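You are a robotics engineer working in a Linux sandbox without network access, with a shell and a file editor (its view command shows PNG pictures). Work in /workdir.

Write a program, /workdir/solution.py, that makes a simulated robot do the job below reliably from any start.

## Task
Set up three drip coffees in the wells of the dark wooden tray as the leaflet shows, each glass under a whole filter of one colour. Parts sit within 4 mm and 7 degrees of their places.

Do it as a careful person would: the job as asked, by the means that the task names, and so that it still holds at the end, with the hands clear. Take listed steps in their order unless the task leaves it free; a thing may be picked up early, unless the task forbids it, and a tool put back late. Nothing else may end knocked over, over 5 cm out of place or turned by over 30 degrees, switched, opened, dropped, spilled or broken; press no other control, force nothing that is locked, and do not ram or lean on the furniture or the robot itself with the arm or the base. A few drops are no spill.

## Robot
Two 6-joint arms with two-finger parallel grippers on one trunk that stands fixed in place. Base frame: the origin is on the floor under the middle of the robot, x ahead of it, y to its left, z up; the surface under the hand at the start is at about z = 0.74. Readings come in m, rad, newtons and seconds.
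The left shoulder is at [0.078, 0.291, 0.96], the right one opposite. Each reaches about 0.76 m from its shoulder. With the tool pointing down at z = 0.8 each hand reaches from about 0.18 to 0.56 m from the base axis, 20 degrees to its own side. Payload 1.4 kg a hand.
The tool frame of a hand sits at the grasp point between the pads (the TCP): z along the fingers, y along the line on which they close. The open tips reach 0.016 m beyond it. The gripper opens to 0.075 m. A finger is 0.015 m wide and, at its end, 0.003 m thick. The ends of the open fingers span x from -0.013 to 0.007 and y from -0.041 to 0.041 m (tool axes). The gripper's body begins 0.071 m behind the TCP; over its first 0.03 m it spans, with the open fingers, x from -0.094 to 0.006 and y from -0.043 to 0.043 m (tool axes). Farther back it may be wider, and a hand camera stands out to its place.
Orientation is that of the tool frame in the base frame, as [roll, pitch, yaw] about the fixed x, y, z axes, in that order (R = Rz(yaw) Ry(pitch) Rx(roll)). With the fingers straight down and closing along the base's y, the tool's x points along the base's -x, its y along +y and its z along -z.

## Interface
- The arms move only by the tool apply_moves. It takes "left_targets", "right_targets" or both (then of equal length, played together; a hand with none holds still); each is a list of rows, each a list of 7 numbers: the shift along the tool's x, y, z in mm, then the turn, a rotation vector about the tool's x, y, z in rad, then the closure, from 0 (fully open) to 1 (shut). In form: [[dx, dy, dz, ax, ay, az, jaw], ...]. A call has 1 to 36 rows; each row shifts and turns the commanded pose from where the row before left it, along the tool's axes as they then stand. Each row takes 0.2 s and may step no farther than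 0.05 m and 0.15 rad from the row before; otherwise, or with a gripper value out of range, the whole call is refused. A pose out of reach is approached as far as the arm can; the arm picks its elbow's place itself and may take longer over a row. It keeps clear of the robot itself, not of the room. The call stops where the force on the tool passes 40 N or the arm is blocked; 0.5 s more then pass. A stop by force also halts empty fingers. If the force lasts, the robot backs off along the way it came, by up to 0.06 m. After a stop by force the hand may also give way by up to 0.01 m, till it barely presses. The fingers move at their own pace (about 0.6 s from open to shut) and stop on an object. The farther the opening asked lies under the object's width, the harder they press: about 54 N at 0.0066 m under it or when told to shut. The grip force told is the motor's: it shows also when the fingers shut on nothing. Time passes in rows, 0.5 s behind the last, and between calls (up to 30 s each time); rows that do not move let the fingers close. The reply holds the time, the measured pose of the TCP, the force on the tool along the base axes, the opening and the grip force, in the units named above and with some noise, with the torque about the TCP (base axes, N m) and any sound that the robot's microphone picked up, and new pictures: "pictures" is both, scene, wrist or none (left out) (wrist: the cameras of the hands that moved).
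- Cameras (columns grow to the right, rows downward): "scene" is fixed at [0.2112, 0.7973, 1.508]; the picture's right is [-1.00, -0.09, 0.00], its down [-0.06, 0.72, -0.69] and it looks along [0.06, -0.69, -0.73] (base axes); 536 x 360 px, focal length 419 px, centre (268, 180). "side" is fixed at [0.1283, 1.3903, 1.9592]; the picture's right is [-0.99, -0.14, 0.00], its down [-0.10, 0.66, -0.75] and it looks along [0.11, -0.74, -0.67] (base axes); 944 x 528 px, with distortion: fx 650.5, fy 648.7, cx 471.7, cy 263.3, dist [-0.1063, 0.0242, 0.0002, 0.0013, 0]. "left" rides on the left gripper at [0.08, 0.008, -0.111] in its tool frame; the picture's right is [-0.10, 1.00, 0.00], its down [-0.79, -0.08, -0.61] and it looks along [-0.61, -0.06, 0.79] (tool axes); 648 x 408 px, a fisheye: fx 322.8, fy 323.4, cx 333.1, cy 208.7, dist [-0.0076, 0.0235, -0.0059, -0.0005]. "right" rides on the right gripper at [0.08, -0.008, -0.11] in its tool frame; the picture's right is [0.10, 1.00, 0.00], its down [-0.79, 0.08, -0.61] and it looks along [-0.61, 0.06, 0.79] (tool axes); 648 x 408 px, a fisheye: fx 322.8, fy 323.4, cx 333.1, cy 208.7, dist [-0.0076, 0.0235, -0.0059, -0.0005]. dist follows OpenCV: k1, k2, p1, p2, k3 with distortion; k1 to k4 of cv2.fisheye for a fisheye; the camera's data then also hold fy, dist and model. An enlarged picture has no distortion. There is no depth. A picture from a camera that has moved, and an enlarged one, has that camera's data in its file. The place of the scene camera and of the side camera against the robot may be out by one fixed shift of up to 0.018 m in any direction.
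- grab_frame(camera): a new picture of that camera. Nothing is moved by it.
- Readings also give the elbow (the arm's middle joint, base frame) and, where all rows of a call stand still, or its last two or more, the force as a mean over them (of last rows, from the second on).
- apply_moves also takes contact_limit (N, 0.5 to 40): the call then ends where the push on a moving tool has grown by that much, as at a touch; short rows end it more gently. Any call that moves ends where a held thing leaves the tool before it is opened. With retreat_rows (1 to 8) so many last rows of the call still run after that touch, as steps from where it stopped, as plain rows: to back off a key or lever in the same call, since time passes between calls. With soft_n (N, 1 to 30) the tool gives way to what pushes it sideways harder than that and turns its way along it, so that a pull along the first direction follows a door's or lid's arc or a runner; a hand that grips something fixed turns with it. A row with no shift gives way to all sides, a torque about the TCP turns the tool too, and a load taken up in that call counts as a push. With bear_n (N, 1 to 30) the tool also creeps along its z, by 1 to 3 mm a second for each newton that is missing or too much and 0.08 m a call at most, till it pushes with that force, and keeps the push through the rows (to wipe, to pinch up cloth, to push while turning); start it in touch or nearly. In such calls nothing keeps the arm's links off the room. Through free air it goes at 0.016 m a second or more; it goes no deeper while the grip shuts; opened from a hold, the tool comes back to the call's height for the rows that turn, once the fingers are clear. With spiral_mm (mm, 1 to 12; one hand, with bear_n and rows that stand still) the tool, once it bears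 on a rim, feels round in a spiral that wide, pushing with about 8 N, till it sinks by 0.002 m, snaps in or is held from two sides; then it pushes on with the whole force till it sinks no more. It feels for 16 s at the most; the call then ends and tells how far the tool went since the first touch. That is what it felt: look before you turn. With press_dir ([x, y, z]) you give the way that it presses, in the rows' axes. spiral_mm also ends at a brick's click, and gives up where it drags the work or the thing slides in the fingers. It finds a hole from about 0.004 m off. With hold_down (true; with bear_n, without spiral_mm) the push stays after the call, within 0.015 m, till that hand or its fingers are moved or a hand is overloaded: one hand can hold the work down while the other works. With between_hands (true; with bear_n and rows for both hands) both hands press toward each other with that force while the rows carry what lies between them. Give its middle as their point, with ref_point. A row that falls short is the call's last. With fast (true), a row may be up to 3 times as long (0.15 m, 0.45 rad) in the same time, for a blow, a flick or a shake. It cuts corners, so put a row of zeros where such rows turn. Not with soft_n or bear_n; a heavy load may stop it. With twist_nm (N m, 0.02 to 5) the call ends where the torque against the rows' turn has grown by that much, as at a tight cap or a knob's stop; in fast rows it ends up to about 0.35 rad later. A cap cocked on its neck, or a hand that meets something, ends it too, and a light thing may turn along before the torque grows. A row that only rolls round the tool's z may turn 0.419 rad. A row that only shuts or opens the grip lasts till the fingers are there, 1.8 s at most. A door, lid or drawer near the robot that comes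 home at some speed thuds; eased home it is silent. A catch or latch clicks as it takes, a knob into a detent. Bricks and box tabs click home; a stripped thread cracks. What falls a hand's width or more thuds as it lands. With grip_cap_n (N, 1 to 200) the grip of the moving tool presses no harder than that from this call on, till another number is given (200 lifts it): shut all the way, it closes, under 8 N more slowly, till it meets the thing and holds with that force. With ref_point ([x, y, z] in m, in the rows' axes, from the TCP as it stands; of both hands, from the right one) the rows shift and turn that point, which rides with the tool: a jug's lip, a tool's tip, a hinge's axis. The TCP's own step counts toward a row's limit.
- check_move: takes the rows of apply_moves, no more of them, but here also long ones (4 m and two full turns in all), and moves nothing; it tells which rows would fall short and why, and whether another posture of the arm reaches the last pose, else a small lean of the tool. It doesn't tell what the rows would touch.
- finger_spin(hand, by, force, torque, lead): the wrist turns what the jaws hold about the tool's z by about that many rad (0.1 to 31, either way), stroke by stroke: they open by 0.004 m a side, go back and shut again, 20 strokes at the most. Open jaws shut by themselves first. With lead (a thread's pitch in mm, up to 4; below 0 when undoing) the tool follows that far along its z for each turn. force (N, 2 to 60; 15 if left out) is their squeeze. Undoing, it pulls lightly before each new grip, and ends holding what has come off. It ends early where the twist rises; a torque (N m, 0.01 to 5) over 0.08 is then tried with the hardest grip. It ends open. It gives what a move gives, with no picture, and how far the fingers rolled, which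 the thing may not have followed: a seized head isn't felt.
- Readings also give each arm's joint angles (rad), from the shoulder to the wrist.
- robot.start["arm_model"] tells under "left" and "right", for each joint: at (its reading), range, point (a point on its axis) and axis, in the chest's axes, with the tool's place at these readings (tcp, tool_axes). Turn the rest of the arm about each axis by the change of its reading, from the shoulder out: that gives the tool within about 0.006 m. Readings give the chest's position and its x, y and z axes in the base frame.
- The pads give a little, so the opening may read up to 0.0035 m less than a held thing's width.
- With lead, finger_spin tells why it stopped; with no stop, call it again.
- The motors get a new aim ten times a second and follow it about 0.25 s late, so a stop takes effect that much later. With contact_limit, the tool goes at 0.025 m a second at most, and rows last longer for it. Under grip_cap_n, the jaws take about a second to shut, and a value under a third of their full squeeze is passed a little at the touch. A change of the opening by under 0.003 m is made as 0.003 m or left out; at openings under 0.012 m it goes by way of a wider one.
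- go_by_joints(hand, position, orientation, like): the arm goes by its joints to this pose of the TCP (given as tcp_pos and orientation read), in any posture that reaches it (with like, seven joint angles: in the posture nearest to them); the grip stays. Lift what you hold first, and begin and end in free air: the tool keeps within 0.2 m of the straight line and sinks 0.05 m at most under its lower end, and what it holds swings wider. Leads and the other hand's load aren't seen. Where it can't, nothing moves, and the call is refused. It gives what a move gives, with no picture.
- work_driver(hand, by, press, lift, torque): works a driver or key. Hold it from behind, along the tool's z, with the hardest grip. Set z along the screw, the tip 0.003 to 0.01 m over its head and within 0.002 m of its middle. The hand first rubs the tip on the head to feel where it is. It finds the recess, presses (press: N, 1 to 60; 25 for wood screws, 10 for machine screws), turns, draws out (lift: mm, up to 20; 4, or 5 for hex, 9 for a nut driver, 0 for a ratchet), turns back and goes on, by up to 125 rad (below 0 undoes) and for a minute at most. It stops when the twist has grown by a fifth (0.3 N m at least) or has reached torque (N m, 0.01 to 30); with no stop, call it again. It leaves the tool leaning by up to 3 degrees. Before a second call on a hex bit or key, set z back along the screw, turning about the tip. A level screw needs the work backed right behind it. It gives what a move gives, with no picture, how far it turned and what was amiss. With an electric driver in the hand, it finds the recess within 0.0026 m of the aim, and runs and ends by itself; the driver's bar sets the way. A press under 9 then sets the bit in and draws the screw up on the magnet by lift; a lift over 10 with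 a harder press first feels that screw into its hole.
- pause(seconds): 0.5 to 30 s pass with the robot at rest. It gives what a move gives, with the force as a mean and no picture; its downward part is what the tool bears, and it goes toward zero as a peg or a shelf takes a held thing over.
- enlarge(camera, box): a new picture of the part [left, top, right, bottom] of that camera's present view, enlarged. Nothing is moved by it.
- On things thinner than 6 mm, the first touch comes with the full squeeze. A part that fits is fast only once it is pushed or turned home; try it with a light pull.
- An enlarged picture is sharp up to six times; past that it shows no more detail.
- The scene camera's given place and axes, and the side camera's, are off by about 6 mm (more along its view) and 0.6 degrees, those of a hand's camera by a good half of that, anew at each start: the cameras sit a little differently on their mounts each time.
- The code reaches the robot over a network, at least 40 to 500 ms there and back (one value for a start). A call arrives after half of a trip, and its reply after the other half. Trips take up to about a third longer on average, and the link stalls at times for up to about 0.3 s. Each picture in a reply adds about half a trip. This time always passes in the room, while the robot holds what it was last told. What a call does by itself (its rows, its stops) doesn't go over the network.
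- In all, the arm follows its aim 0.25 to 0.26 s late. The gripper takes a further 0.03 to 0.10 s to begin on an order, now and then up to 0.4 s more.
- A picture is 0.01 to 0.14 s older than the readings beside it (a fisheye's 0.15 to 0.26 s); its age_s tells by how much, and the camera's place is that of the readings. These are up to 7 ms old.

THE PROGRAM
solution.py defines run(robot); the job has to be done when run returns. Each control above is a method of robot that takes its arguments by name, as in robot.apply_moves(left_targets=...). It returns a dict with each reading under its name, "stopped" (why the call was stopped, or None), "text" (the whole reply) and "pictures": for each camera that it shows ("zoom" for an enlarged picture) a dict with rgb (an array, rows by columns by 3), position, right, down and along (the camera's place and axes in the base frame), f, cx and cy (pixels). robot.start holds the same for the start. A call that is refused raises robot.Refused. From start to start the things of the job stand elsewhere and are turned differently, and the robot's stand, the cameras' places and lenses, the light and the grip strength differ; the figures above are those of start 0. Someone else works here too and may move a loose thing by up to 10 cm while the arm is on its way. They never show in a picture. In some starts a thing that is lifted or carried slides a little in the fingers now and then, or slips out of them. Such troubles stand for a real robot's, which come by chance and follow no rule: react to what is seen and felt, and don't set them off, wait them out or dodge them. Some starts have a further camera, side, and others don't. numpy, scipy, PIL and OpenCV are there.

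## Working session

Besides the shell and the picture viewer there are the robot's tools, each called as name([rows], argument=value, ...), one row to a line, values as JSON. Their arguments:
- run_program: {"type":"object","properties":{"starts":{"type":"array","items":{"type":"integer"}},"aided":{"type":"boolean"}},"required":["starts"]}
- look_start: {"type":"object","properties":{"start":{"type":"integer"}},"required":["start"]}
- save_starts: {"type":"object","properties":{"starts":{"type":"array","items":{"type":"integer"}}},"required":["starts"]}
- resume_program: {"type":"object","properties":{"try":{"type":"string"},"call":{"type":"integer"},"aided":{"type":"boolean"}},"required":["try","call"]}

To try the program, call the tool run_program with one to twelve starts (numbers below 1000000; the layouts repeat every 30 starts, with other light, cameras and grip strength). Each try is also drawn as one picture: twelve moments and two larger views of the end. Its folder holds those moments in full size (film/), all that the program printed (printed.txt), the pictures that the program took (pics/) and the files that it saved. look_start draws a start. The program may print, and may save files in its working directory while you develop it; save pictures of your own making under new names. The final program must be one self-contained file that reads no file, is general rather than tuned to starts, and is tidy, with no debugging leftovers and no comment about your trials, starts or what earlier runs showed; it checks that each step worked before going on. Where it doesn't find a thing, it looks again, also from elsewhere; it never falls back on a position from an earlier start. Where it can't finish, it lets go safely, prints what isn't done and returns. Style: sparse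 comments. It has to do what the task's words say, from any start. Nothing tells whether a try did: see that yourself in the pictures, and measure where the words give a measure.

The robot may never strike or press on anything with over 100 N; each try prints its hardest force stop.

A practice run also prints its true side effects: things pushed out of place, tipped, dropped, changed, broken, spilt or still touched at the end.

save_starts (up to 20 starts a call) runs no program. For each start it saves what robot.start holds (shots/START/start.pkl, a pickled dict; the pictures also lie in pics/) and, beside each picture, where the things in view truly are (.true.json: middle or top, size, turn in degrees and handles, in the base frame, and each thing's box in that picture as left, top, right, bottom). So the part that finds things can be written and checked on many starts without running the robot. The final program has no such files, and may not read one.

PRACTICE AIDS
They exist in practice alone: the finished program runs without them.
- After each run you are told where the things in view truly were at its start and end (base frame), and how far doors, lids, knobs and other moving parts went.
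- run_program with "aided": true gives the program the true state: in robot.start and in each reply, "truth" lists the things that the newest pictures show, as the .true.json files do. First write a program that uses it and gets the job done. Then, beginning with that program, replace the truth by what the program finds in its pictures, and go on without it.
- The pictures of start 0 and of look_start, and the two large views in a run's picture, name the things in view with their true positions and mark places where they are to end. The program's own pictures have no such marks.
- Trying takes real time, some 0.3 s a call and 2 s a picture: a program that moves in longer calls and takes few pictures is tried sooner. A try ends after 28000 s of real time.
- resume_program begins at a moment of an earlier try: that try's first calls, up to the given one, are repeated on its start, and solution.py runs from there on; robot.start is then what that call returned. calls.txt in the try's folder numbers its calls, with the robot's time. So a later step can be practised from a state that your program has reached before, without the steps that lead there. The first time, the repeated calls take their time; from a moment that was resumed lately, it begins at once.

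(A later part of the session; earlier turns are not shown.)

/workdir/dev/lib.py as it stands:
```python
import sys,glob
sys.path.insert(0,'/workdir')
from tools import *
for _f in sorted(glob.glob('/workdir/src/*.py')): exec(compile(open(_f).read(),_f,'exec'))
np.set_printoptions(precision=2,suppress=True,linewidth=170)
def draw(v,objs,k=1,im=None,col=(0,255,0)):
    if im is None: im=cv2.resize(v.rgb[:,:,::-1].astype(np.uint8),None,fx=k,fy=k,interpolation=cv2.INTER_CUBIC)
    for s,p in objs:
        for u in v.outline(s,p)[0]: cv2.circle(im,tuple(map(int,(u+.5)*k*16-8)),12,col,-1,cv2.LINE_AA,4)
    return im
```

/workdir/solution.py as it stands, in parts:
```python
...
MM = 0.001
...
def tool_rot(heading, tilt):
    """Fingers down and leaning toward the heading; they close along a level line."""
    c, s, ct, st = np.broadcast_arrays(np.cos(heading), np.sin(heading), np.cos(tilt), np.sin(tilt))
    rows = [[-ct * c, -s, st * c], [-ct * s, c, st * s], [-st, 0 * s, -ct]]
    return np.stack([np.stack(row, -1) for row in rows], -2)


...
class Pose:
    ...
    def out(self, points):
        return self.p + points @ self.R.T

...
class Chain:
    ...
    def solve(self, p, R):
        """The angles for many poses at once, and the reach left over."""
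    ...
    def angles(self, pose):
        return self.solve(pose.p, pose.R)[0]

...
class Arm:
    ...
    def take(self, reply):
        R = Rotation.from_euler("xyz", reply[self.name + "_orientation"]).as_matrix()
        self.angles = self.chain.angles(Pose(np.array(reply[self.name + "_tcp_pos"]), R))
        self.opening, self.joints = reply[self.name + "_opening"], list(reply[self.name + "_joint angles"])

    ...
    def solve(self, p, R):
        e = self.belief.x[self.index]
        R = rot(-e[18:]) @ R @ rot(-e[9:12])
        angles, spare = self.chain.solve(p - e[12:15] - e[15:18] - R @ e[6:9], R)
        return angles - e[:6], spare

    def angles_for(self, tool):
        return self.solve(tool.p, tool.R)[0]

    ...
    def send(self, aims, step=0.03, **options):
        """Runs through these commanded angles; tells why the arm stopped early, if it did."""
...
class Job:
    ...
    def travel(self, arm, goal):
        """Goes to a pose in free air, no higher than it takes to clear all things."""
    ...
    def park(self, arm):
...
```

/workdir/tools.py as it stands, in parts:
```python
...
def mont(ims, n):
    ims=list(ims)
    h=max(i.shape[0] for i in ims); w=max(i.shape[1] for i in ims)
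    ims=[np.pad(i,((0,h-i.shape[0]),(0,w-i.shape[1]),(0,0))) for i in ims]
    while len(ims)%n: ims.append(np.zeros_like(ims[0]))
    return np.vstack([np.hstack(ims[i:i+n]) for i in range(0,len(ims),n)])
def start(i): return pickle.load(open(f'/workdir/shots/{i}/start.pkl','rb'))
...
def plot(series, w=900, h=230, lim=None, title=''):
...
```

```bash
cd /workdir; cat > dev/rows.py <<'E'
from lib import *
S,R=pickle.load(open(f'runs/{sys.argv[1]}/shots.pkl','rb'))
a,b=map(int,sys.argv[2:4]); np.set_printoptions(precision=2,suppress=True,linewidth=200,floatmode='fixed',sign=' ')
for n,name,aim,ang,want,d,F in R:
    if a<=n<=b: print(n,'lag',np.degrees(aim-ang),'err',np.degrees(want-ang),'d',np.round(d[:3]*1e3,1),'F',np.round(F).astype(int))
E
python3 dev/rows.py 013_start52 826 846;echo; python3 dev/rows.py 013_start45 166 186; echo; python3 dev/rows.py 013_start50 480 496
```

```text
826 lag [-0.14 -1.88  2.20 -1.87  0.11  0.05] err [-0.04 -0.37  1.51 -1.09  0.06  0.01] d [ 0.90 -1.20  3.40] F [ 1 -4 -1]
827 lag [-0.13 -1.67  1.36 -0.91  0.04  0.07] err [ 0.01 -0.16  0.67 -0.04 -0.06  0.03] d [ 1.30 -2.10  2.00] F [ 4 -8 -1]
828 lag [-0.15 -2.31  2.45 -1.66  0.09  0.07] err [-0.03 -0.85  1.74 -0.88  0.05 -0.00] d [ 1.10 -1.70  0.20] F [ 3 -6 -2]
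829 lag [-0.11 -2.11  1.90 -1.46 -0.04  0.13] err [ 0.04 -0.63  1.14 -0.47 -0.13  0.06] d [ 0.70 -1.40 -0.40] F [ 1 -2 -2]
830 lag [-0.17 -1.87  1.91 -1.36  0.07  0.10] err [-0.06 -0.33  1.13 -0.41  0.10 -0.03] d [ 1.60 -2.20  2.50] F [-1  0  0]
831 lag [-0.10 -2.14  2.04 -1.36 -0.08  0.18] err [ 0.07 -0.67  1.30 -0.36 -0.15  0.09] d [ 1.00 -2.50  0.10] F [ 2 -4 -1]
832 lag [-0.07 -2.22  2.16 -1.45 -0.13  0.23] err [ 0.03 -0.73  1.37 -0.41 -0.06  0.06] d [ 1.10 -2.40 -0.10] F [ 3 -6 -1]
833 lag [-0.04 -2.21  2.18 -1.48 -0.18  0.28] err [ 0.03 -0.71  1.39 -0.45 -0.06  0.06] d [ 1.10 -2.40  0.10] F [ 2 -7 -1]
834 lag [-0.01 -2.21  2.17 -1.47 -0.23  0.33] err [ 0.03 -0.72  1.38 -0.43 -0.06  0.06] d [ 1.10 -2.40  0.00] F [ 3 -5 -1]
835 lag [ 0.05 -1.79  1.54 -1.14 -0.29  0.15] err [ 0.06 -0.30  0.74 -0.10 -0.06 -0.17] d [ 0.80 -2.10  1.00] F [ 4 -6  1]
836 lag [ 0.02 -1.83  1.71 -1.42 -0.20  0.06] err [-0.02 -0.25  0.86 -0.40  0.07 -0.10] d [ 0.90 -1.50  1.80] F [ 4 -6 -1]
837 lag [ 0.03 -1.64  1.53 -1.28 -0.35  0.07] err [ 0.02 -0.06  0.67 -0.26 -0.15 -0.00] d [ 1.20 -1.60  2.70] F [ 3 -6  0]
838 lag [ 0.03 -1.66  1.60 -1.37 -0.35 -0.09] err [-0.00 -0.08  0.72 -0.32 -0.01 -0.16] d [ 1.10 -1.60  2.80] F [ 3 -5 -1]
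839 lag [ 0.04 -1.65  1.60 -1.37 -0.43 -0.07] err [ 0.01 -0.06  0.70 -0.32 -0.09  0.01] d [ 1.10 -1.60  2.90] F [ 4 -5 -1]
840 lag [-0.02 -1.68  1.69 -1.38 -0.26 -0.11] err [-0.06 -0.09  0.80 -0.33  0.17 -0.06] d [ 1.20 -1.90  3.10] F [ 3 -6 -1]
841 lag [-0.04 -1.72  1.75 -1.42 -0.22 -0.17] err [-0.03 -0.14  0.88 -0.37  0.04 -0.06] d [ 1.30 -1.90  3.00] F [ 2 -5 -1]
842 lag [-0.02 -1.54  1.31 -1.04 -0.20 -0.18] err [ 0.02  0.04  0.44  0.01  0.02 -0.02] d [ 0.90 -2.10  2.70] F [ 2 -6 -1]
843 lag [-0.02 -1.37  0.75 -0.68 -0.17 -0.21] err [ 0.00  0.18 -0.18  0.36  0.03 -0.04] d [ 0.50 -1.10  1.20] F [ 3 -7  0]
844 lag [ 0.00  0.39  0.33  0.00 -0.18 -0.07] err [ 0.02  0.28 -0.44  0.70  0.00  0.14] d [ 0.50 -1.60  1.00] F [-1  2  0]
845 lag [-0.04  0.48 -0.35  0.51 -0.13 -0.07] err [-0.04  0.11 -0.33  0.53  0.05  0.01] d [ 0.70 -0.70 -0.20] F [-3  5  0]
846 lag [-0.01  0.36  0.57 -0.31 -0.24 -0.01] err [ 0.03 -0.07  0.90 -0.79 -0.10  0.06] d [ 0.40 -0.80  3.30] F [-4  6  0]

167 lag [-0.20 -1.14 -0.09 -1.44  0.26 -0.00] err [-0.03 -0.34  0.04 -0.83  0.06 -0.06] d [-2.20  3.10 -4.60] F [ 4 -6  0]
168 lag [-0.23  0.54 -1.44 -0.66  0.42 -0.04] err [-0.03  0.48 -1.53  0.42  0.16 -0.05] d [-2.30  2.70 -3.70] F [ 0  1 -1]
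169 lag [-0.13  0.29 -1.12 -0.32  0.21 -0.07] err [ 0.10 -0.17 -0.37 -0.36 -0.19 -0.04] d [-2.40  2.20 -4.50] F [-3  5 -2]
170 lag [-0.07 -0.49 -0.87 -0.98  0.13 -0.02] err [ 0.07 -0.39  0.16 -0.76 -0.10  0.05] d [-2.40  2.20 -4.30] F [-5  8 -2]
171 lag [-0.02 -0.87 -0.59 -1.31  0.07 -0.08] err [ 0.07 -0.44  0.30 -0.45 -0.08 -0.06] d [-1.30  0.90 -3.40] F [-6  9 -3]
172 lag [ 0.04 -0.98 -1.32 -0.38 -0.01 -0.05] err [ 0.06 -0.14 -0.77  0.71 -0.09  0.04] d [-0.70  0.20 -4.90] F [-5  6 -3]
173 lag [ 0.05 -1.02 -1.28 -0.28 -0.09 -0.02] err [ 0.02 -0.07 -0.37 -0.30 -0.09  0.03] d [-1.80  2.20 -3.40] F [ 4 -4 -2]
174 lag [ 0.06 -1.14 -1.11 -0.46 -0.11 -0.02] err [ 0.02 -0.14 -0.15 -0.23 -0.03 -0.01] d [-1.20  1.40 -2.70] F [-4  5 -3]
175 lag [ 0.00 -1.20 -0.50 -0.85 -0.04 -0.08] err [-0.05 -0.06  0.44 -0.40  0.07 -0.05] d [ 0.40  0.20  1.40] F [-4  5 -3]
176 lag [-0.06 -1.33 -0.93 -0.38 -0.02 -0.05] err [-0.07 -0.19 -0.87  0.35  0.02  0.02] d [-1.10  2.40 -6.60] F [-3  5 -3]
177 lag [-0.02 -1.23 -1.65  0.16 -0.10 -0.09] err [ 0.03  0.12 -0.94  0.16 -0.08 -0.04] d [-1.90  2.20 -4.20] F [-2  3 -4]
178 lag [-0.02 -1.18 -1.66  0.21 -0.14 -0.10] err [ 0.01  0.06 -0.80  0.06 -0.05 -0.02] d [-1.70  2.20 -4.10] F [-1  2 -4]
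179 lag [-0.07 -1.21 -1.54  0.20 -0.15 -0.16] err [-0.05 -0.01 -0.66 -0.00 -0.02 -0.06] d [-1.20  2.40 -4.10] F [-1  2 -2]
180 lag [-0.06 -1.10 -1.66  0.23 -0.20 -0.17] err [ 0.00  0.11 -0.76  0.03 -0.05 -0.02] d [-1.60  2.10 -3.40] F [ 1  0 -2]
181 lag [-0.06 -1.05 -1.43 -0.02 -0.17 -0.19] err [-0.01  0.07 -0.55 -0.24  0.02 -0.03] d [-1.80  2.40 -3.00] F [-2  3 -4]
182 lag [ 0.01 -1.19 -0.35 -0.86 -0.27 -0.14] err [ 0.08 -0.14  0.59 -0.80 -0.10  0.05] d [-1.10  0.40  0.80] F [-2  4 -3]
183 lag [-0.02 -1.12 -0.13 -1.14 -0.25 -0.13] err [-0.02  0.06 -0.17 -0.38  0.01  0.02] d [-1.10  1.70 -1.00] F [ 3 -4 -1]
184 lag [ 0.00 -0.97 -1.16 -0.52 -0.28 -0.11] err [ 0.02  0.16 -1.06  0.53 -0.03  0.02] d [-1.30  1.40 -3.80] F [ 5 -6 -2]
185 lag [-0.10 -0.95 -0.92 -0.93 -0.23 -0.15] err [-0.10  0.04 -0.08 -0.96  0.05 -0.04] d [-1.80  3.60 -1.60] F [-7  9 -2]
186 lag [-0.04 -1.32  0.67 -1.84 -0.27 -0.15] err [ 0.05 -0.44  0.71 -1.16 -0.04 -0.01] d [-1.90  1.80 -2.10] F [-2  3 -2]

480 lag [ 0.04  5.00 -6.28  5.02 -0.59  0.42] err [ 0.05  5.00 -7.04  5.50 -0.17  0.05] d [ 8.80 -0.10 21.00] F [-8  0  1]
481 lag [ 0.09  1.85 -7.51  1.64 -0.67  0.40] err [ 0.07  0.66 -7.57  1.65 -0.15  0.02] d [-19.70  -0.40 -37.50] F [-29   0  -2]
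482 lag [ 0.08  0.11  1.70 -0.37 -0.60  0.39] err [ 0.00 -1.49  1.81 -1.26  0.05 -0.01] d [-2.40 -0.20 -7.20] F [-8 -1  2]
483 lag [ 0.17  0.43 -5.86  0.51 -0.64  0.35] err [ 0.09  0.69 -6.84  0.97 -0.04 -0.04] d [-18.80  -0.90 -33.40] F [-14   0  -2]
484 lag [ 0.21 -2.37  0.15 -2.70 -0.64  0.29] err [ 0.05 -2.76  0.37 -3.21  0.01 -0.07] d [-19.30  -0.60 -33.50] F [-19  -1  -1]
485 lag [ 0.11 -1.39  1.04 -0.68 -0.48  0.31] err [-0.09 -0.20  0.95 -0.06  0.16  0.01] d [ 2.60  0.60  3.70] F [ 2  0  0]
486 lag [ 0.05 -1.35 -0.35 -0.93 -0.39  0.22] err [-0.06 -0.26 -0.76 -0.49  0.10 -0.09] d [-5.40  0.50 -8.70] F [13  0 -2]
487 lag [ 0.10  1.46 -1.71  1.86 -0.29  0.05] err [ 0.03  2.01 -2.94  2.50  0.13 -0.17] d [ 4.80 -0.60  8.40] F [-9  0  0]
488 lag [ 0.27 -2.60  0.91 -1.45 -0.30  0.02] err [ 0.17 -2.86  1.60 -1.58 -0.00 -0.05] d [ -8.30  -1.90 -24.10] F [ 1  0 -2]
489 lag [ 0.13 -1.63  1.52 -1.72 -0.16 -0.08] err [-0.11 -0.22  0.63 -0.83  0.15 -0.11] d [-1.40  0.90 -0.10] F [-6  0 -2]
490 lag [ 0.16  1.79 -1.98  1.57 -0.14 -0.05] err [ 0.01  1.89 -2.40  1.70  0.03  0.01] d [ 3.20 -0.30  8.90] F [-7  0  1]
491 lag [ 0.15 -1.88  1.76 -1.43 -0.08 -0.06] err [-0.01 -2.01  2.22 -1.52  0.06 -0.01] d [ -3.10  -0.10 -10.80] F [ 9  0 -2]
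492 lag [ 0.20  4.16 -6.42  3.95 -0.08 -0.04] err [ 0.05  4.63 -7.64  4.46  0.01  0.02] d [ 3.30 -0.70 10.90] F [-14   0   1]
493 lag [ 0.21 -3.00  3.52 -2.41 -0.09  0.07] err [ 0.01 -3.07  3.98 -2.55 -0.00  0.11] d [ -3.60  -0.30 -13.20] F [ 4  1 -2]
494 lag [ 0.14  1.43 -3.39  1.39 -0.01  0.07] err [-0.07  1.47 -3.87  1.53  0.08  0.01] d [-3.70  0.50 -5.60] F [-13   0   0]
495 lag [ 0.17  1.25 -3.75  1.79 -0.08  0.14] err [ 0.02  0.04 -3.33  0.92 -0.05  0.07] d [ -8.40  -0.20 -18.90] F [ 7 -1 -1]
496 lag [ 0.17 -1.12  0.37 -0.64 -0.08  0.19] err [-0.00 -1.34  0.58 -0.87 -0.01  0.07] d [ -5.10  -0.00 -12.60] F [10  2 -2]
```

```bash
cd /workdir; sed -n 1,79p dev/kin0.py | cut -c1-220 | head -90; python3 - <<'E'
import pickle,numpy as np
s=pickle.load(open('shots/20/start.pkl','rb'))
for k,v in s['arm_model']['right'].items(): print(k,v)
print(s['right_joint angles'],s['right_tcp_pos'])
E
```

```text
import numpy as np, time, pickle
from scipy.spatial.transform import Rotation as Ro
UP = np.array([0.0, 0.0, 1.0])
def unit(v):
    v = np.asarray(v, float)
    return v / np.linalg.norm(v, axis=-1, keepdims=True)
def rot(v): return Ro.from_rotvec(v).as_matrix()
def rotvec(R): return Ro.from_matrix(R).as_rotvec()
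def tool_rot(heading, tilt):
    c, s, ct, st = np.cos(heading), np.sin(heading), np.cos(tilt), np.sin(tilt)
    return np.array([[-ct * c, -s, st * c], [-ct * s, c, st * s], [-st, 0.0, -ct]])
class Chain:
    def __init__(self, model, chest):
        P = np.array(model["point"]) + chest
        A = np.array(model["axis"]); q = np.array(model["at"]); rng = np.array(model["range"])
        tcp = np.array(model["tcp"]) + chest; R = np.array(model["tool_axes"]).T
        self.base = np.array([P[0, 0], P[0, 1], P[1, 2]])
        n = unit(A[1]); out = np.cross(n, UP)
        flat = lambda v: np.array([v @ out, v[2]])
        self.reach0 = flat(P[1] - self.base)[0]
        wrist = P[6] + unit(A[6]) * ((P[5] - P[6]) @ unit(A[6]))
        self.links = [np.linalg.norm(flat(v)) for v in (P[3] - P[1], P[4] - P[3], wrist - P[4])]
        self.wrist = R.T @ (wrist - tcp)
        now = self.ik(tcp, R)[0]
        sign = np.sign([A[0, 2], 1, 1, 1, A[5] @ np.cross(R[:, 2], n), A[6] @ R[:, 2]])
        k = [0, 1, 3, 4, 5, 6]
        self.now=now; self.q=q[k]
        lim = now[:, None] + (rng[k] - q[k, None]) * sign[:, None]
        self.lo, self.hi = lim.min(1), lim.max(1)
    def ik(self, p, R):
        w = p + R @ self.wrist - self.base
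        az = np.arctan2(w[..., 1], w[..., 0])
        out = np.stack([np.cos(az), np.sin(az), 0 * az], -1)
        n = np.stack([-np.sin(az), np.cos(az), 0 * az], -1)
        z, y = R[..., 2], R[..., 1]
        pitch = np.arctan2((z * out).sum(-1), z[..., 2]) % (2 * np.pi)
        yaw = np.arcsin(np.clip((z * n).sum(-1), -1, 1))
        side = np.cross(n, z); side = side / np.maximum(np.linalg.norm(side, axis=-1, keepdims=True), 1e-9)
        roll = np.arctan2(-(y * side).sum(-1), (y * np.cross(z, side)).sum(-1))
        a, b, c = self.links
        r = (w * out).sum(-1) - self.reach0 - c * np.sin(pitch)
        h = w[..., 2] - c * np.cos(pitch)
        d = np.hypot(r, h)
        bend = np.arccos(np.clip((d * d - a * a - b * b) / (2 * a * b), -1, 1))
        sh = np.arctan2(r, h) - np.arctan2(b * np.sin(bend), a + b * np.cos(bend))
        return np.stack([az, sh, bend, pitch - sh - bend, yaw, roll], -1), a + b - d
    def fk(self, q):
        az, sh, bend, wp, yaw, roll = q
        out = np.array([np.cos(az), np.sin(az), 0]); 
        ang = np.cumsum([sh, bend, wp])
        w = self.base + out * (self.reach0 + np.sin(ang) @ self.links) + UP * (np.cos(ang) @ self.links)
        R = rot(az * UP) @ rot([0, ang[2], 0]) @ rot([-yaw, 0, 0]) @ rot(roll * UP)
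        return w - R @ self.wrist, R
class Hand:
    def __init__(s, robot, name):
        s.robot, s.name = robot, name
        s.ch = Chain(robot.start["arm_model"][name], np.array(robot.start["chest position"]))
        s.read(robot.start); s.cp, s.cR = s.p.copy(), s.R.copy(); s.jaw = 0.0
    def read(s, r):
        s.r = r; s.p = np.array(r[s.name + "_tcp_pos"]); s.R = Ro.from_euler("xyz", r[s.name + "_orientation"]).as_matrix()
    def go(s, p, R, step=0.04, still=1, **k):
        p = np.array(p, float); rv = rotvec(s.cR.T @ R); n = int(max(np.linalg.norm(p - s.cp) / step, np.linalg.norm(rv) / 0.12)) + 1
        rows = []; p0, R0 = s.cp, s.cR
        for i in range(1, n + 1):
            pi, Ri = p0 + (p - p0) * i / n, R0 @ rot(rv * i / n)
            rows.append([*map(float, s.cR.T @ (pi - s.cp) * 1000), *map(float, rotvec(s.cR.T @ Ri)), s.jaw]); s.cp, s.cR = pi, Ri
        rows += [[0] * 6 + [s.jaw]] * still
        for i in range(0, len(rows), 36):
            r = s.robot.apply_moves(**{s.name + "_targets": rows[i:i + 36]}, **k)
        s.read(r)
        if r["stopped"]: print("STOP", r["stopped"])
        return r
    def radial(s, p):
        d = np.array(p) - s.ch.base
        return np.arctan2(d[1], d[0])
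    def settle(s, p, R, n=2):
        for i in range(n):
            r = s.go(s.cp + (p - s.p), rot(rotvec(R @ s.R.T)) @ s.cR)
        return r
at [-0.46845, 0.10838, 0.0, 1.7181, 1.33273, 1.57149, -0.4653]
range [[-2.58309, 3.01942], [-1.53589, 2.05949], [0.0, 0.0], [0.03491, 3.05433], [-1.53589, 1.53589], [0.03491, 3.10669], [-2.05949, 2.05949]]
point [[0.06, -0.3, -0.0409], [0.0779, -0.309, 0.0], [0.0779, -0.309, 0.0], [0.1034, -0.3219, 0.2624], [0.3284, -0.4358, 0.2585], [0.3624, -0.4531, 0.1838], [0.3266, -0.435, 0.1492]]
axis [[0.0, 0.0, 1.0], [0.4516, 0.8922, 0.0], [0.0, 0.0, 0.0], [0.4516, 0.8922, 0.0], [0.4516, 0.8922, 0.0], [-0.8921, 0.4515, 0.0178], [-0.0162, 0.0075, -0.9998]]
slides [False, False, False, False, False, False, False]
tcp [0.2805, -0.4338, 0.019]
tool_axes [[-0.9999, 0.0032, 0.0162], [0.0033, 1.0, 0.0074], [-0.0162, 0.0075, -0.9998]]
[-0.468, 0.108, 0.0, 1.717, 1.333, 1.571, -0.466] [0.2804, -0.4338, 0.979]
```

```bash
cd /workdir; cat > dev/x_reach.py <<'E'

np.set_printoptions(precision=2,suppress=True,linewidth=200,floatmode='fixed',sign=' ')
def run(robot):
    F=open('log.txt','w')
    J=Job(robot)
    for a in J.arms: J.park(a)
    a=J.arms[1]; c=a.chain
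    q0=np.array(a.joints)[[0,1,3,4,5,6]]; sg=np.array([-1,1,1,1,1,1]); a0=a.angles.copy()
    print(c.links,c.offset,file=F)
    def at(spare,z,tilt):
        p=np.array([.5,-.29,z]); R=tool_rot(0.,tilt)
        for i in range(20): p[0]+=a.solve(p,R)[1]-spare
        return Pose(p,R)
    for z,tilt in ((.86,.7),(.9,.35)):
        J.travel(a,at(.05,z,tilt))
        for sp in (40,30,25,20,16,13,10,8,6,5,4,3,2,1,.5,1,2,3,4,6,8,10,13,16,20,30):
            t=at(sp*MM,z,tilt); a.send([a.angles_for(t)],.005); first=a.angles.copy()
            r=robot.pause(seconds=1); a.take(r)
            q=np.array(a.joints)[[0,1,3,4,5,6]]
            print('%4.1f'%sp,'aim',np.degrees(c.angles(a.aim))[1:4],'lag',np.degrees(c.angles(a.aim)-a.angles)[1:4],'late',np.degrees(a.angles-first)[1:4],'ik-q',np.degrees(a.angles-a0-(q-q0))[1:4],'d',np.round((a.tool-t)[:3]*1e3,1),np.round(r['right_wrist_force']),file=F)
    print(r['text'],file=F)
E
cat src/*.py dev/x_reach.py > solution.py
```

```text
(no output)
```

run_program(starts=[50], aided=true)

```text
start 50: the program ran to its end; ended at 155 s after 110 calls; force stops 0; side effects: none; picture: runs/014_start50/film.png
truly, at the start (base frame, m): coffee tray middle [0.489, 0.041, 0.749], turned -91.0 degrees; coffee glass middle [0.289, 0.287, 0.779], turned -33.0 degrees; red filter plate middle [0.532, 0.433, 0.772], turned -81.0 degrees; red filter chamber middle [0.505, -0.347, 0.768], turned 177.0 degrees; red filter press middle [0.375, 0.085, 0.756], turned 122.0 degrees; red filter lid middle [0.469, -0.215, 0.754], turned -17.0 degrees; coffee glass middle [0.354, 0.561, 0.779], turned -93.0 degrees; gold filter plate middle [0.651, 0.452, 0.772], turned -81.0 degrees; gold filter chamber middle [0.608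, -0.122, 0.768], turned -32.0 degrees; gold filter press middle [0.338, -0.058, 0.756], turned 93.0 degrees; gold filter lid middle [0.395, -0.41, 0.754], turned 38.0 degrees; coffee glass middle [0.554, 0.292, 0.779], turned 98.0 degrees; blue filter plate middle [0.414, 0.415, 0.772], turned -81.0 degrees; blue filter chamber middle [0.721, -0.289, 0.768], turned 13.0 degrees; blue filter press middle [0.46, 0.287, 0.756], turned 51.0 degrees; blue filter lid middle [0.578, -0.242, 0.754], turned 102.0 degrees
truly, at the end (base frame, m): coffee tray middle [0.489, 0.041, 0.749], turned -91.0 degrees; coffee glass middle [0.289, 0.287, 0.779], turned -33.0 degrees; red filter plate middle [0.532, 0.433, 0.772], turned -81.0 degrees; red filter chamber middle [0.505, -0.347, 0.768], turned 177.0 degrees; red filter press middle [0.375, 0.085, 0.756], turned 122.0 degrees; red filter lid middle [0.469, -0.215, 0.754], turned -17.0 degrees; coffee glass middle [0.354, 0.561, 0.779], turned -93.0 degrees; gold filter plate middle [0.651, 0.452, 0.772], turned -81.0 degrees; gold filter chamber middle [0.608, -0.122, 0.768], turned -32.0 degrees; gold filter press middle [0.338, -0.058, 0.756], turned 93.0 degrees; gold filter lid middle [0.395, -0.41, 0.754], turned 38.0 degrees; coffee glass middle [0.554, 0.292, 0.779], turned 98.0 degrees; blue filter plate middle [0.414, 0.415, 0.772], turned -81.0 degrees; blue filter chamber middle [0.721, -0.289, 0.768], turned 13.0 degrees; blue filter press middle [0.46, 0.287, 0.756], turned 51.0 degrees; blue filter lid middle [0.578, -0.242, 0.754], turned 102.0 degrees
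```

```bash
cd /workdir; cat runs/014_start50/log.txt | cut -c1-150 | head -54
```

```text
[ 0.26  0.25  0.07] 0.02003513922987694
40.0 aim [ 54.23  45.42  40.25] lag [ 0.77 -0.18  0.39] late [ 0.03 -0.07  0.04] ik-q [ 0.00 -0.05  0.10] d [ 2.00 -0.60  7.50] [-6.00  0.00 -1.00]
30.0 aim [ 57.51  39.27  43.12] lag [ 0.63 -0.19  0.60] late [-0.00 -0.01 -0.11] ik-q [-0.08 -0.00 -0.03] d [ 2.50 -0.30  6.60] [-7.00  0.00 -1.00]
25.0 aim [ 59.33  35.82  44.75] lag [ 0.94 -0.58  0.68] late [ 0.03 -0.09  0.05] ik-q [-0.17  0.26 -0.15] d [ 1.70 -0.50  7.50] [-8.00  0.00 -0.00]
20.0 aim [ 61.32  32.01  46.56] lag [ 0.87 -0.31  0.41] late [-0.13  0.22 -0.20] ik-q [-0.00 -0.04  0.04] d [ 1.80 -0.90  8.10] [-8.00 -0.00 -1.00]
16.0 aim [ 63.09  28.61  48.20] lag [ 1.16 -0.92  0.80] late [-0.05  0.08 -0.09] ik-q [-0.13  0.21 -0.14] d [ 1.40 -0.40  8.00] [-7.00 -1.00 -0.00]
13.0 aim [ 64.55  25.78  49.57] lag [ 0.66  0.07  0.36] late [-0.11  0.20 -0.21] ik-q [-0.06  0.05 -0.05] d [ 2.70 -0.60  8.30] [-3.00 -0.00  0.00]
10.0 aim [ 66.18  22.60  51.12] lag [ 0.64  0.08  0.37] late [ 0.12 -0.45  0.22] ik-q [-0.13  0.07 -0.11] d [ 2.70  0.00  8.20] [-7.00  0.00  0.00]
 8.0 aim [ 67.40  20.21  52.30] lag [ 0.72  0.01  0.36] late [ 0.07 -0.18  0.11] ik-q [-0.19  0.27 -0.08] d [ 2.60 -0.20  8.60] [-7.00  0.00 -1.00]
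 6.0 aim [ 68.77  17.49  53.63] lag [ 0.77 -0.05  0.60] late [ 0.11 -0.32 -0.20] ik-q [-0.18  0.31 -0.18] d [ 3.30  0.30  9.30] [-9.00 -0.00 -0.00]
 5.0 aim [ 69.54  15.97  54.39] lag [ 0.82 -0.14  0.41] late [ 0.09 -0.21  0.11] ik-q [ 0.07 -0.15  0.14] d [ 2.40  0.60  8.90] [-8.00 -0.00  0.00]
 4.0 aim [ 70.39  14.28  55.23] lag [ 1.08 -0.82  0.83] late [-0.37  0.76 -0.51] ik-q [-0.14  0.27 -0.13] d [ 2.20  0.50  8.20] [-10.00  -0.00  -0.00]
 3.0 aim [ 71.35  12.36  56.18] lag [ 0.41  0.23  0.23] late [ 0.26 -0.63  0.37] ik-q [ 0.07 -0.28  0.22] d [ 2.30  0.20  6.40] [-9.00  1.00 -0.00]
 2.0 aim [ 72.49  10.09  57.32] lag [ 0.89 -0.36  0.56] late [ 0.27 -0.34  0.30] ik-q [-0.15  0.32 -0.06] d [ 2.40  0.40  8.60] [-7.00  0.00 -1.00]
 1.0 aim [ 73.96   7.14  58.81] lag [ 0.71 -0.82  0.39] late [ 0.33 -0.27  0.29] ik-q [ 0.30 -0.57  0.38] d [ 0.20  0.50  3.30] [-11.00  -1.00  -1.00]
 0.5 aim [ 74.99   5.05  59.86] lag [ 1.99 -3.48  1.79] late [-0.07  0.20 -0.14] ik-q [ 0.06  0.01  0.05] d [-0.40  0.50  2.90] [-11.00   0.00  -1.00]
 1.0 aim [ 73.96   7.14  58.81] lag [ 0.96 -1.46  0.72] late [ 0.15 -0.29  0.19] ik-q [-0.06  0.07  0.05] d [-0.10  0.60  2.60] [-11.00  -1.00  -1.00]
 2.0 aim [ 72.49  10.09  57.32] lag [-0.79  2.07 -1.05] late [ 0.30 -0.58  0.34] ik-q [-0.07  0.08 -0.06] d [ 1.10  0.40  2.60] [-2.00 -0.00 -0.00]
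 3.0 aim [ 71.35  12.36  56.18] lag [-2.35  0.20 -1.35] late [-0.41  0.67 -0.66] ik-q [-0.16  0.20 -0.09] d [ -9.00  -0.10 -26.70] [11.00  0.00 -1.00]
 4.0 aim [ 70.39  14.28  55.23] lag [-2.65  1.11 -1.84] late [-0.67  1.05 -0.50] ik-q [-0.25  0.35 -0.28] d [ -8.30  -1.40 -25.10] [14.00 -0.00 -3.00]
 6.0 aim [ 68.77  17.49  53.63] lag [-2.49  2.61 -2.35] late [ 0.29 -0.62  0.45] ik-q [-0.02 -0.05  0.13] d [ -4.50   0.10 -14.80] [ 8.00  1.00  0.00]
 8.0 aim [ 67.40  20.21  52.30] lag [-1.60  1.07 -1.35] late [-0.26  1.00 -0.40] ik-q [-0.16  0.30 -0.31] d [ -4.20   0.10 -13.10] [10.00  1.00 -0.00]
10.0 aim [ 66.18  22.60  51.12] lag [-1.89  1.45 -1.56] late [ 0.04  0.07 -0.12] ik-q [-0.17  0.19 -0.13] d [ -4.10   0.50 -14.10] [ 9.00 -0.00  1.00]
13.0 aim [ 64.55  25.78  49.57] lag [-1.80  1.45 -1.77] late [ 0.17 -0.33  0.27] ik-q [ 0.11 -0.30  0.19] d [ -4.50   0.40 -13.40] [ 8.00  0.00  0.00]
16.0 aim [ 63.09  28.61  48.20] lag [-1.69  0.97 -1.39] late [ 0.31 -0.41  0.21] ik-q [ 0.14 -0.41  0.27] d [ -4.60   0.10 -14.50] [ 9.00  0.00  0.00]
20.0 aim [ 61.32  32.01  46.56] lag [-1.51  0.84 -1.33] late [ 0.15 -0.23  0.19] ik-q [-0.02 -0.04  0.07] d [ -4.40  -0.50 -13.20] [ 9.00  0.00  1.00]
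30.0 aim [ 57.51  39.27  43.12] lag [-1.68  0.86 -1.06] late [-0.02  0.11 -0.09] ik-q [-0.05  0.15 -0.16] d [ -3.40  -0.10 -14.10] [ 7.00 -0.00 -1.00]
40.0 aim [ 45.54  45.42  68.99] lag [-0.03  0.99 -0.33] late [ 0.12 -0.28  0.27] ik-q [ 0.01 -0.19  0.18] d [ 2.80 -0.70  4.60] [-2.00 -0.00 -0.00]
30.0 aim [ 49.01  39.27  71.67] lag [ 0.87 -0.53  0.80] late [-0.06  0.06 -0.11] ik-q [-0.11  0.17 -0.05] d [ 2.10 -0.60  5.40] [-6.00 -0.00 -2.00]
25.0 aim [ 50.93  35.82  73.20] lag [ 0.77 -0.20  0.58] late [ 0.03 -0.03  0.00] ik-q [ 0.02 -0.00  0.10] d [ 2.40 -1.20  6.10] [-7.00  0.00 -2.00]
20.0 aim [ 53.01  32.01  74.93] lag [ 1.44 -1.40  1.10] late [ 0.04 -0.10  0.06] ik-q [-0.11 -0.04  0.10] d [ 0.70 -0.70  6.30] [-6.00 -0.00 -1.00]
16.0 aim [ 54.85  28.61  76.49] lag [ 1.15 -0.82  0.93] late [ 0.05 -0.11  0.06] ik-q [ 0.07 -0.12  0.11] d [ 2.00 -0.90  6.70] [-7.00 -0.00 -2.00]
13.0 aim [ 56.37  25.78  77.81] lag [ 1.61 -1.86  1.51] late [-0.16  0.26 -0.21] ik-q [-0.20  0.21 -0.12] d [ 1.20 -0.10  6.00] [-7.00  0.00 -2.00]
10.0 aim [ 58.05  22.60  79.30] lag [ 1.48 -1.48  1.26] late [-0.22  0.35 -0.24] ik-q [-0.21  0.25 -0.09] d [ 1.60 -0.50  6.70] [-7.00  0.00 -1.00]
 8.0 aim [ 59.30  20.21  80.44] lag [ 0.90 -0.44  0.80] late [ 0.49 -0.95  0.47] ik-q [-0.04  0.03  0.01] d [ 2.80 -0.50  6.50] [-8.00  1.00 -2.00]
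 6.0 aim [ 60.71  17.49  81.74] lag [ 1.13 -0.84  1.09] late [ 0.06 -0.18  0.01] ik-q [-0.35  0.70 -0.41] d [ 2.90 -1.00  6.80] [-7.00 -0.00 -2.00]
 5.0 aim [ 61.50  15.97  82.48] lag [ 1.26 -0.96  1.08] late [-0.09  0.13 -0.15] ik-q [-0.21  0.39 -0.23] d [ 2.70 -0.70  7.40] [-6.00 -1.00 -1.00]
 4.0 aim [ 62.37  14.28  83.30] lag [ 1.29 -0.93  1.02] late [-0.11  0.15 -0.15] ik-q [-0.17  0.15 -0.15] d [ 2.60 -0.30  7.80] [-6.00  0.00 -2.00]
 3.0 aim [ 63.35  12.36  84.24] lag [ 1.75 -1.91  1.54] late [ 0.00  0.00  0.00] ik-q [-0.17  0.25 -0.13] d [ 2.20 -0.30  7.50] [-6.00 -1.00 -2.00]
 2.0 aim [ 64.50  10.09  85.36] lag [ 1.44 -1.71  1.53] late [ 0.08 -0.37  0.06] ik-q [-0.21  0.24 -0.09] d [ 2.70 -0.50  5.80] [-8.00  1.00 -1.00]
 1.0 aim [ 65.98   7.14  86.83] lag [ 0.83 -0.21  0.93] late [ 0.85 -2.15  1.02] ik-q [ 0.29 -0.60  0.38] d [ 4.10 -0.40  7.30] [-6.00 -0.00 -1.00]
 0.5 aim [ 67.03   5.05  87.88] lag [ 1.71 -3.02  1.65] late [-0.25  0.54 -0.29] ik-q [-0.47  0.80 -0.38] d [-0.00 -0.20  2.00] [-8.00  0.00 -1.00]
 1.0 aim [ 65.98   7.14  86.83] lag [ 0.71 -1.03  0.50] late [-0.15  0.38 -0.23] ik-q [-0.50  0.91 -0.52] d [-0.20  0.20  1.70] [-7.00 -1.00 -2.00]
 2.0 aim [ 64.50  10.09  85.36] lag [-1.60  1.02 -1.20] late [-0.20  0.76 -0.21] ik-q [-0.09  0.15  0.00] d [ -3.70  -0.60 -10.30] [ 4.00  0.00  0.00]
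 3.0 aim [ 63.35  12.36  84.24] lag [-1.51  0.44 -1.17] late [-0.24  0.74 -0.32] ik-q [-0.30  0.59 -0.34] d [ -5.30  -0.80 -12.20] [ 8.00  0.00  0.00]
 4.0 aim [ 62.37  14.28  83.30] lag [-1.17  0.02 -0.63] late [-0.26  0.69 -0.43] ik-q [-0.23  0.34 -0.11] d [ -3.90  -0.80 -10.90] [ 7.00 -0.00 -0.00]
 6.0 aim [ 60.71  17.49  81.74] lag [-1.31  0.55 -0.79] late [-0.10  0.25 -0.14] ik-q [-0.26  0.51 -0.30] d [-3.00 -0.20 -9.60] [ 9.00 -0.00  0.00]
 8.0 aim [ 59.30  20.21  80.44] lag [-0.90 -0.30 -0.35] late [ 0.08 -0.07  0.11] ik-q [-0.08  0.06 -0.04] d [-3.50 -0.30 -9.80] [ 7.00 -1.00  1.00]
10.0 aim [ 58.05  22.60  79.30] lag [-1.76  1.17 -1.18] late [-0.02  0.08 -0.06] ik-q [-0.07  0.01  0.06] d [ -2.90  -0.10 -10.70] [ 7.00 -0.00  1.00]
13.0 aim [ 56.37  25.78  77.81] lag [-1.14 -0.03 -0.49] late [-0.12  0.29 -0.17] ik-q [-0.14  0.27 -0.13] d [ -3.50  -1.10 -10.60] [ 7.00 -0.00  0.00]
16.0 aim [ 54.85  28.61  76.49] lag [-1.35  0.44 -0.75] late [-0.07  0.19 -0.00] ik-q [-0.07 -0.06  0.08] d [ -3.10  -0.60 -10.20] [ 7.00 -1.00  0.00]
20.0 aim [ 53.01  32.01  74.93] lag [-0.95 -0.14 -0.46] late [-0.01  0.06 -0.05] ik-q [-0.07  0.14 -0.06] d [-3.60 -0.20 -9.30] [ 7.00 -1.00  1.00]
30.0 aim [ 49.01  39.27  71.67] lag [-1.01 -0.14 -0.40] late [-0.03  0.09 -0.05] ik-q [-0.12  0.18 -0.06] d [-3.40 -0.50 -9.60] [ 7.00  2.00  1.00]
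time_s: 155.2
```

```bash
cd /workdir; cat > dev/x_stair.py <<'E'

import pickle
def run(robot):
    J=Job(robot); out=[]
    for a in J.arms: J.park(a)
    a=J.arms[0]; c=a.chain
    q0=np.array(a.joints)[[0,1,3,4,5,6]]; a0=a.angles.copy()
    def at(spare,z,tilt):
        p=np.array([.5,.1,z]); R=tool_rot(-.4,tilt)
        for i in range(20): p[0]+=a.solve(p,R)[1]-spare
        return Pose(p,R)
    for spare in (.02,.1):
        J.travel(a,at(spare,.9,.5)); base=c.angles(a.aim)
        for j in (1,2,3):
            for k in [*range(0,10),*range(10,-14,-1),*range(-14,1)]:
                aim=base.copy(); aim[j]+=np.radians(.2)*k
                a.send([aim],.005)
                out.append((spare,j,aim-base,np.array(a.joints)[[0,1,3,4,5,6]]-q0+a0-base,a.angles-base))
    pickle.dump(out,open('stair.pkl','wb'))
E
cat src/*.py dev/x_stair.py > solution.py
```

```text
(no output)
```

run_program(starts=[45])

```text
start 45: the program ran to its end; ended at 301 s after 300 calls; force stops 0; side effects: none; picture: runs/015_start45/film.png
truly, at the start (base frame, m): coffee tray middle [0.449, -0.055, 0.749], turned -91.0 degrees; coffee glass middle [0.39, 0.2, 0.779], turned 91.0 degrees; red filter plate middle [0.424, 0.331, 0.772], turned -95.0 degrees; red filter chamber middle [0.717, -0.28, 0.768], turned 6.0 degrees; red filter press middle [0.294, -0.222, 0.756], turned -161.0 degrees; red filter lid middle [0.378, -0.291, 0.754], turned 99.0 degrees; coffee glass middle [0.394, 0.473, 0.779], turned 106.0 degrees; gold filter plate middle [0.544, 0.322, 0.772], turned -95.0 degrees; gold filter chamber middle [0.581, -0.177, 0.768], turned -121.0 degrees; gold filter press middle [0.29, -0.048, 0.756], turned -104.0 degrees; gold filter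 lid middle [0.438, -0.479, 0.754], turned 171.0 degrees; coffee glass middle [0.584, 0.105, 0.779], turned -121.0 degrees; blue filter plate middle [0.305, 0.341, 0.772], turned -95.0 degrees; blue filter chamber middle [0.577, 0.002, 0.768], turned -48.0 degrees; blue filter press middle [0.299, 0.166, 0.756], turned 144.0 degrees; blue filter lid middle [0.606, -0.301, 0.754], turned 108.0 degrees
truly, at the end (base frame, m): coffee tray middle [0.449, -0.055, 0.749], turned -91.0 degrees; coffee glass middle [0.39, 0.2, 0.779], turned 91.0 degrees; red filter plate middle [0.424, 0.331, 0.772], turned -95.0 degrees; red filter chamber middle [0.717, -0.28, 0.768], turned 6.0 degrees; red filter press middle [0.294, -0.222, 0.756], turned -161.0 degrees; red filter lid middle [0.378, -0.291, 0.754], turned 99.0 degrees; coffee glass middle [0.394, 0.473, 0.779], turned 106.0 degrees; gold filter plate middle [0.544, 0.322, 0.772], turned -95.0 degrees; gold filter chamber middle [0.581, -0.177, 0.768], turned -121.0 degrees; gold filter press middle [0.29, -0.048, 0.756], turned -104.0 degrees; gold filter lid middle [0.438, -0.479, 0.754], turned 171.0 degrees; coffee glass middle [0.584, 0.105, 0.779], turned -121.0 degrees; blue filter plate middle [0.305, 0.341, 0.772], turned -95.0 degrees; blue filter chamber middle [0.577, 0.002, 0.768], turned -48.0 degrees; blue filter press middle [0.299, 0.166, 0.756], turned 144.0 degrees; blue filter lid middle [0.606, -0.301, 0.754], turned 108.0 degrees
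```

```bash
cd /workdir; cat > dev/stair.py <<'E'
from lib import *
D=pickle.load(open(f'runs/{sys.argv[1]}/stair.pkl','rb')); ims=[]
for sp in (.02,.1):
  for j in (1,2,3):
    d=[x for x in D if x[0]==sp and x[1]==j]; A,Q,K=[np.degrees([x[i] for x in d]) for i in (2,3,4)]
    ims.append(plot([A[:,j],Q[:,1],Q[:,2],Q[:,3],K[:,j]],w=620,h=300,lim=(-3.5,3),title=f'spare {sp} joint {j}: aim black, sh red, el blue, wr green, ik magenta'))
cv2.imwrite('v/stair.png',mont([ims[i] for i in (0,3,1,4,2,5)],2))
E
python3 dev/stair.py 015_start45
```

```text
(no output)
```

View /workdir/v/stair.png

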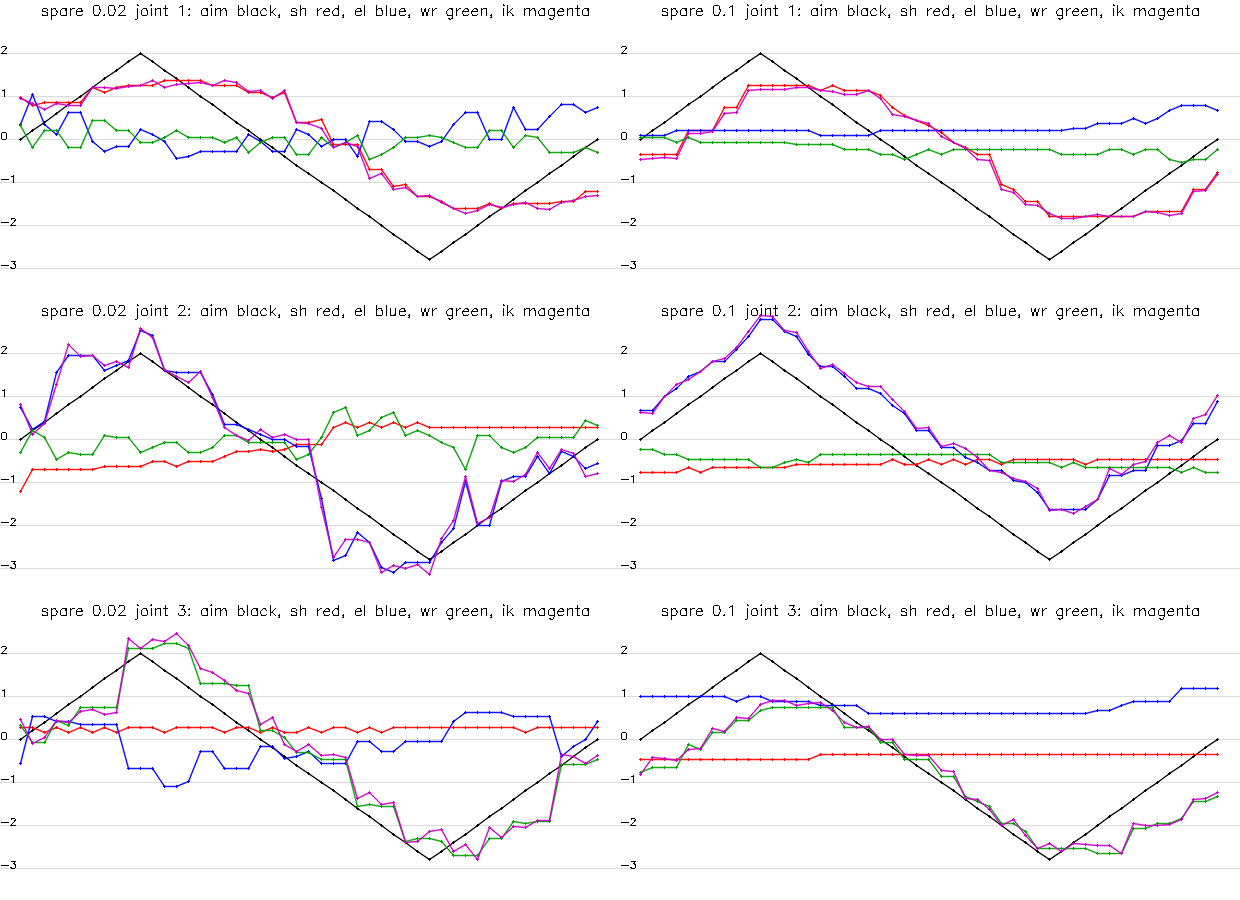

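```bash
cd /workdir; cat > dev/x_stair.py <<'E'

import pickle
def run(robot):
    J=Job(robot); out=[]
    for a in J.arms: J.park(a)
    a=J.arms[0]; c=a.chain
    q0=np.array(a.joints)[[0,1,3,4,5,6]]; a0=a.angles.copy()
    def at(spare,z,tilt):
        p=np.array([.5,.1,z]); R=tool_rot(-.4,tilt)
        for i in range(20): p[0]+=a.solve(p,R)[1]-spare
        return Pose(p,R)
    J.travel(a,at(.02,.9,.5)); base=c.angles(a.aim); e=np.radians(np.eye(6)); null=e[1]*-.5+e[2]-.5*e[3]
    def rec(tag,aims,**k):
        a.send([base+x for x in aims],.02,**k); out.append((tag,aims[-1],np.array(a.joints)[[0,1,3,4,5,6]]-q0+a0-base,a.angles-base))
    tri=[*range(0,10),*range(10,-10,-1),*range(-10,1)]
    for k in range(20): rec('zero',[0*null])
    for k in tri: rec('null',[k*.3*null])
    for k in tri: rec('null+3 zero rows',[k*.3*null]*4)
    for k in tri: rec('elbow+3 zero rows',[k*.2*e[2]]*4)
    for k in tri: rec('elbow, roll wiggle',[k*.2*e[2]+s*e[5] for s in(1.5,-1.5,1.5,-1.5,0)])
    for k in tri: rec('elbow, contact',[k*.2*e[2]],contact_limit=30)
    for k in range(20): rec('out and back',[3*e[2]-3*e[1],0*null])
    for k in tri: rec('wrist 0.1',[k*.1*e[3]])
    pickle.dump(out,open('stair.pkl','wb'))
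E
cat src/*.py dev/x_stair.py > solution.py
cat > dev/stair.py <<'E'
from lib import *
D=pickle.load(open(f'runs/{sys.argv[1]}/stair.pkl','rb')); ims=[]
for tag in dict.fromkeys(x[0] for x in D):
    d=[x for x in D if x[0]==tag]; A,Q,K=[np.degrees([x[i] for x in d]) for i in (1,2,3)]; j=np.abs(A).sum(0).argmax()
    ims.append(plot([A[:,j],Q[:,1],Q[:,2],Q[:,3]],w=620,h=250,lim=(-4,4),title=f'{tag}: aim black, sh red, el blue, wr green'))
cv2.imwrite('v/stair.png',mont(ims,2))
E
```

```text
(no output)
```

run_program(starts=[45], aided=true)

```text
start 45: the program ran to its end; ended at 376 s after 291 calls; force stops 0; side effects: none; picture: runs/016_start45/film.png
truly, at the start (base frame, m): coffee tray middle [0.449, -0.055, 0.749], turned -91.0 degrees; coffee glass middle [0.39, 0.2, 0.779], turned 91.0 degrees; red filter plate middle [0.424, 0.331, 0.772], turned -95.0 degrees; red filter chamber middle [0.717, -0.28, 0.768], turned 6.0 degrees; red filter press middle [0.294, -0.222, 0.756], turned -161.0 degrees; red filter lid middle [0.378, -0.291, 0.754], turned 99.0 degrees; coffee glass middle [0.394, 0.473, 0.779], turned 106.0 degrees; gold filter plate middle [0.544, 0.322, 0.772], turned -95.0 degrees; gold filter chamber middle [0.581, -0.177, 0.768], turned -121.0 degrees; gold filter press middle [0.29, -0.048, 0.756], turned -104.0 degrees; gold filter lid middle [0.438, -0.479, 0.754], turned 171.0 degrees; coffee glass middle [0.584, 0.105, 0.779], turned -121.0 degrees; blue filter plate middle [0.305, 0.341, 0.772], turned -95.0 degrees; blue filter chamber middle [0.577, 0.002, 0.768], turned -48.0 degrees; blue filter press middle [0.299, 0.166, 0.756], turned 144.0 degrees; blue filter lid middle [0.606, -0.301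, 0.754], turned 108.0 degrees
truly, at the end (base frame, m): coffee tray middle [0.449, -0.055, 0.749], turned -91.0 degrees; coffee glass middle [0.39, 0.2, 0.779], turned 91.0 degrees; red filter plate middle [0.424, 0.331, 0.772], turned -95.0 degrees; red filter chamber middle [0.717, -0.28, 0.768], turned 6.0 degrees; red filter press middle [0.294, -0.222, 0.756], turned -161.0 degrees; red filter lid middle [0.378, -0.291, 0.754], turned 99.0 degrees; coffee glass middle [0.394, 0.473, 0.779], turned 106.0 degrees; gold filter plate middle [0.544, 0.322, 0.772], turned -95.0 degrees; gold filter chamber middle [0.581, -0.177, 0.768], turned -121.0 degrees; gold filter press middle [0.29, -0.048, 0.756], turned -104.0 degrees; gold filter lid middle [0.438, -0.479, 0.754], turned 171.0 degrees; coffee glass middle [0.584, 0.105, 0.779], turned -121.0 degrees; blue filter plate middle [0.305, 0.341, 0.772], turned -95.0 degrees; blue filter chamber middle [0.577, 0.002, 0.768], turned -48.0 degrees; blue filter press middle [0.299, 0.166, 0.756], turned 144.0 degrees; blue filter lid middle [0.606, -0.301, 0.754], turned 108.0 degrees
```

```bash
cd /workdir; python3 dev/stair.py 016_start45
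```

```text
(no output)
```

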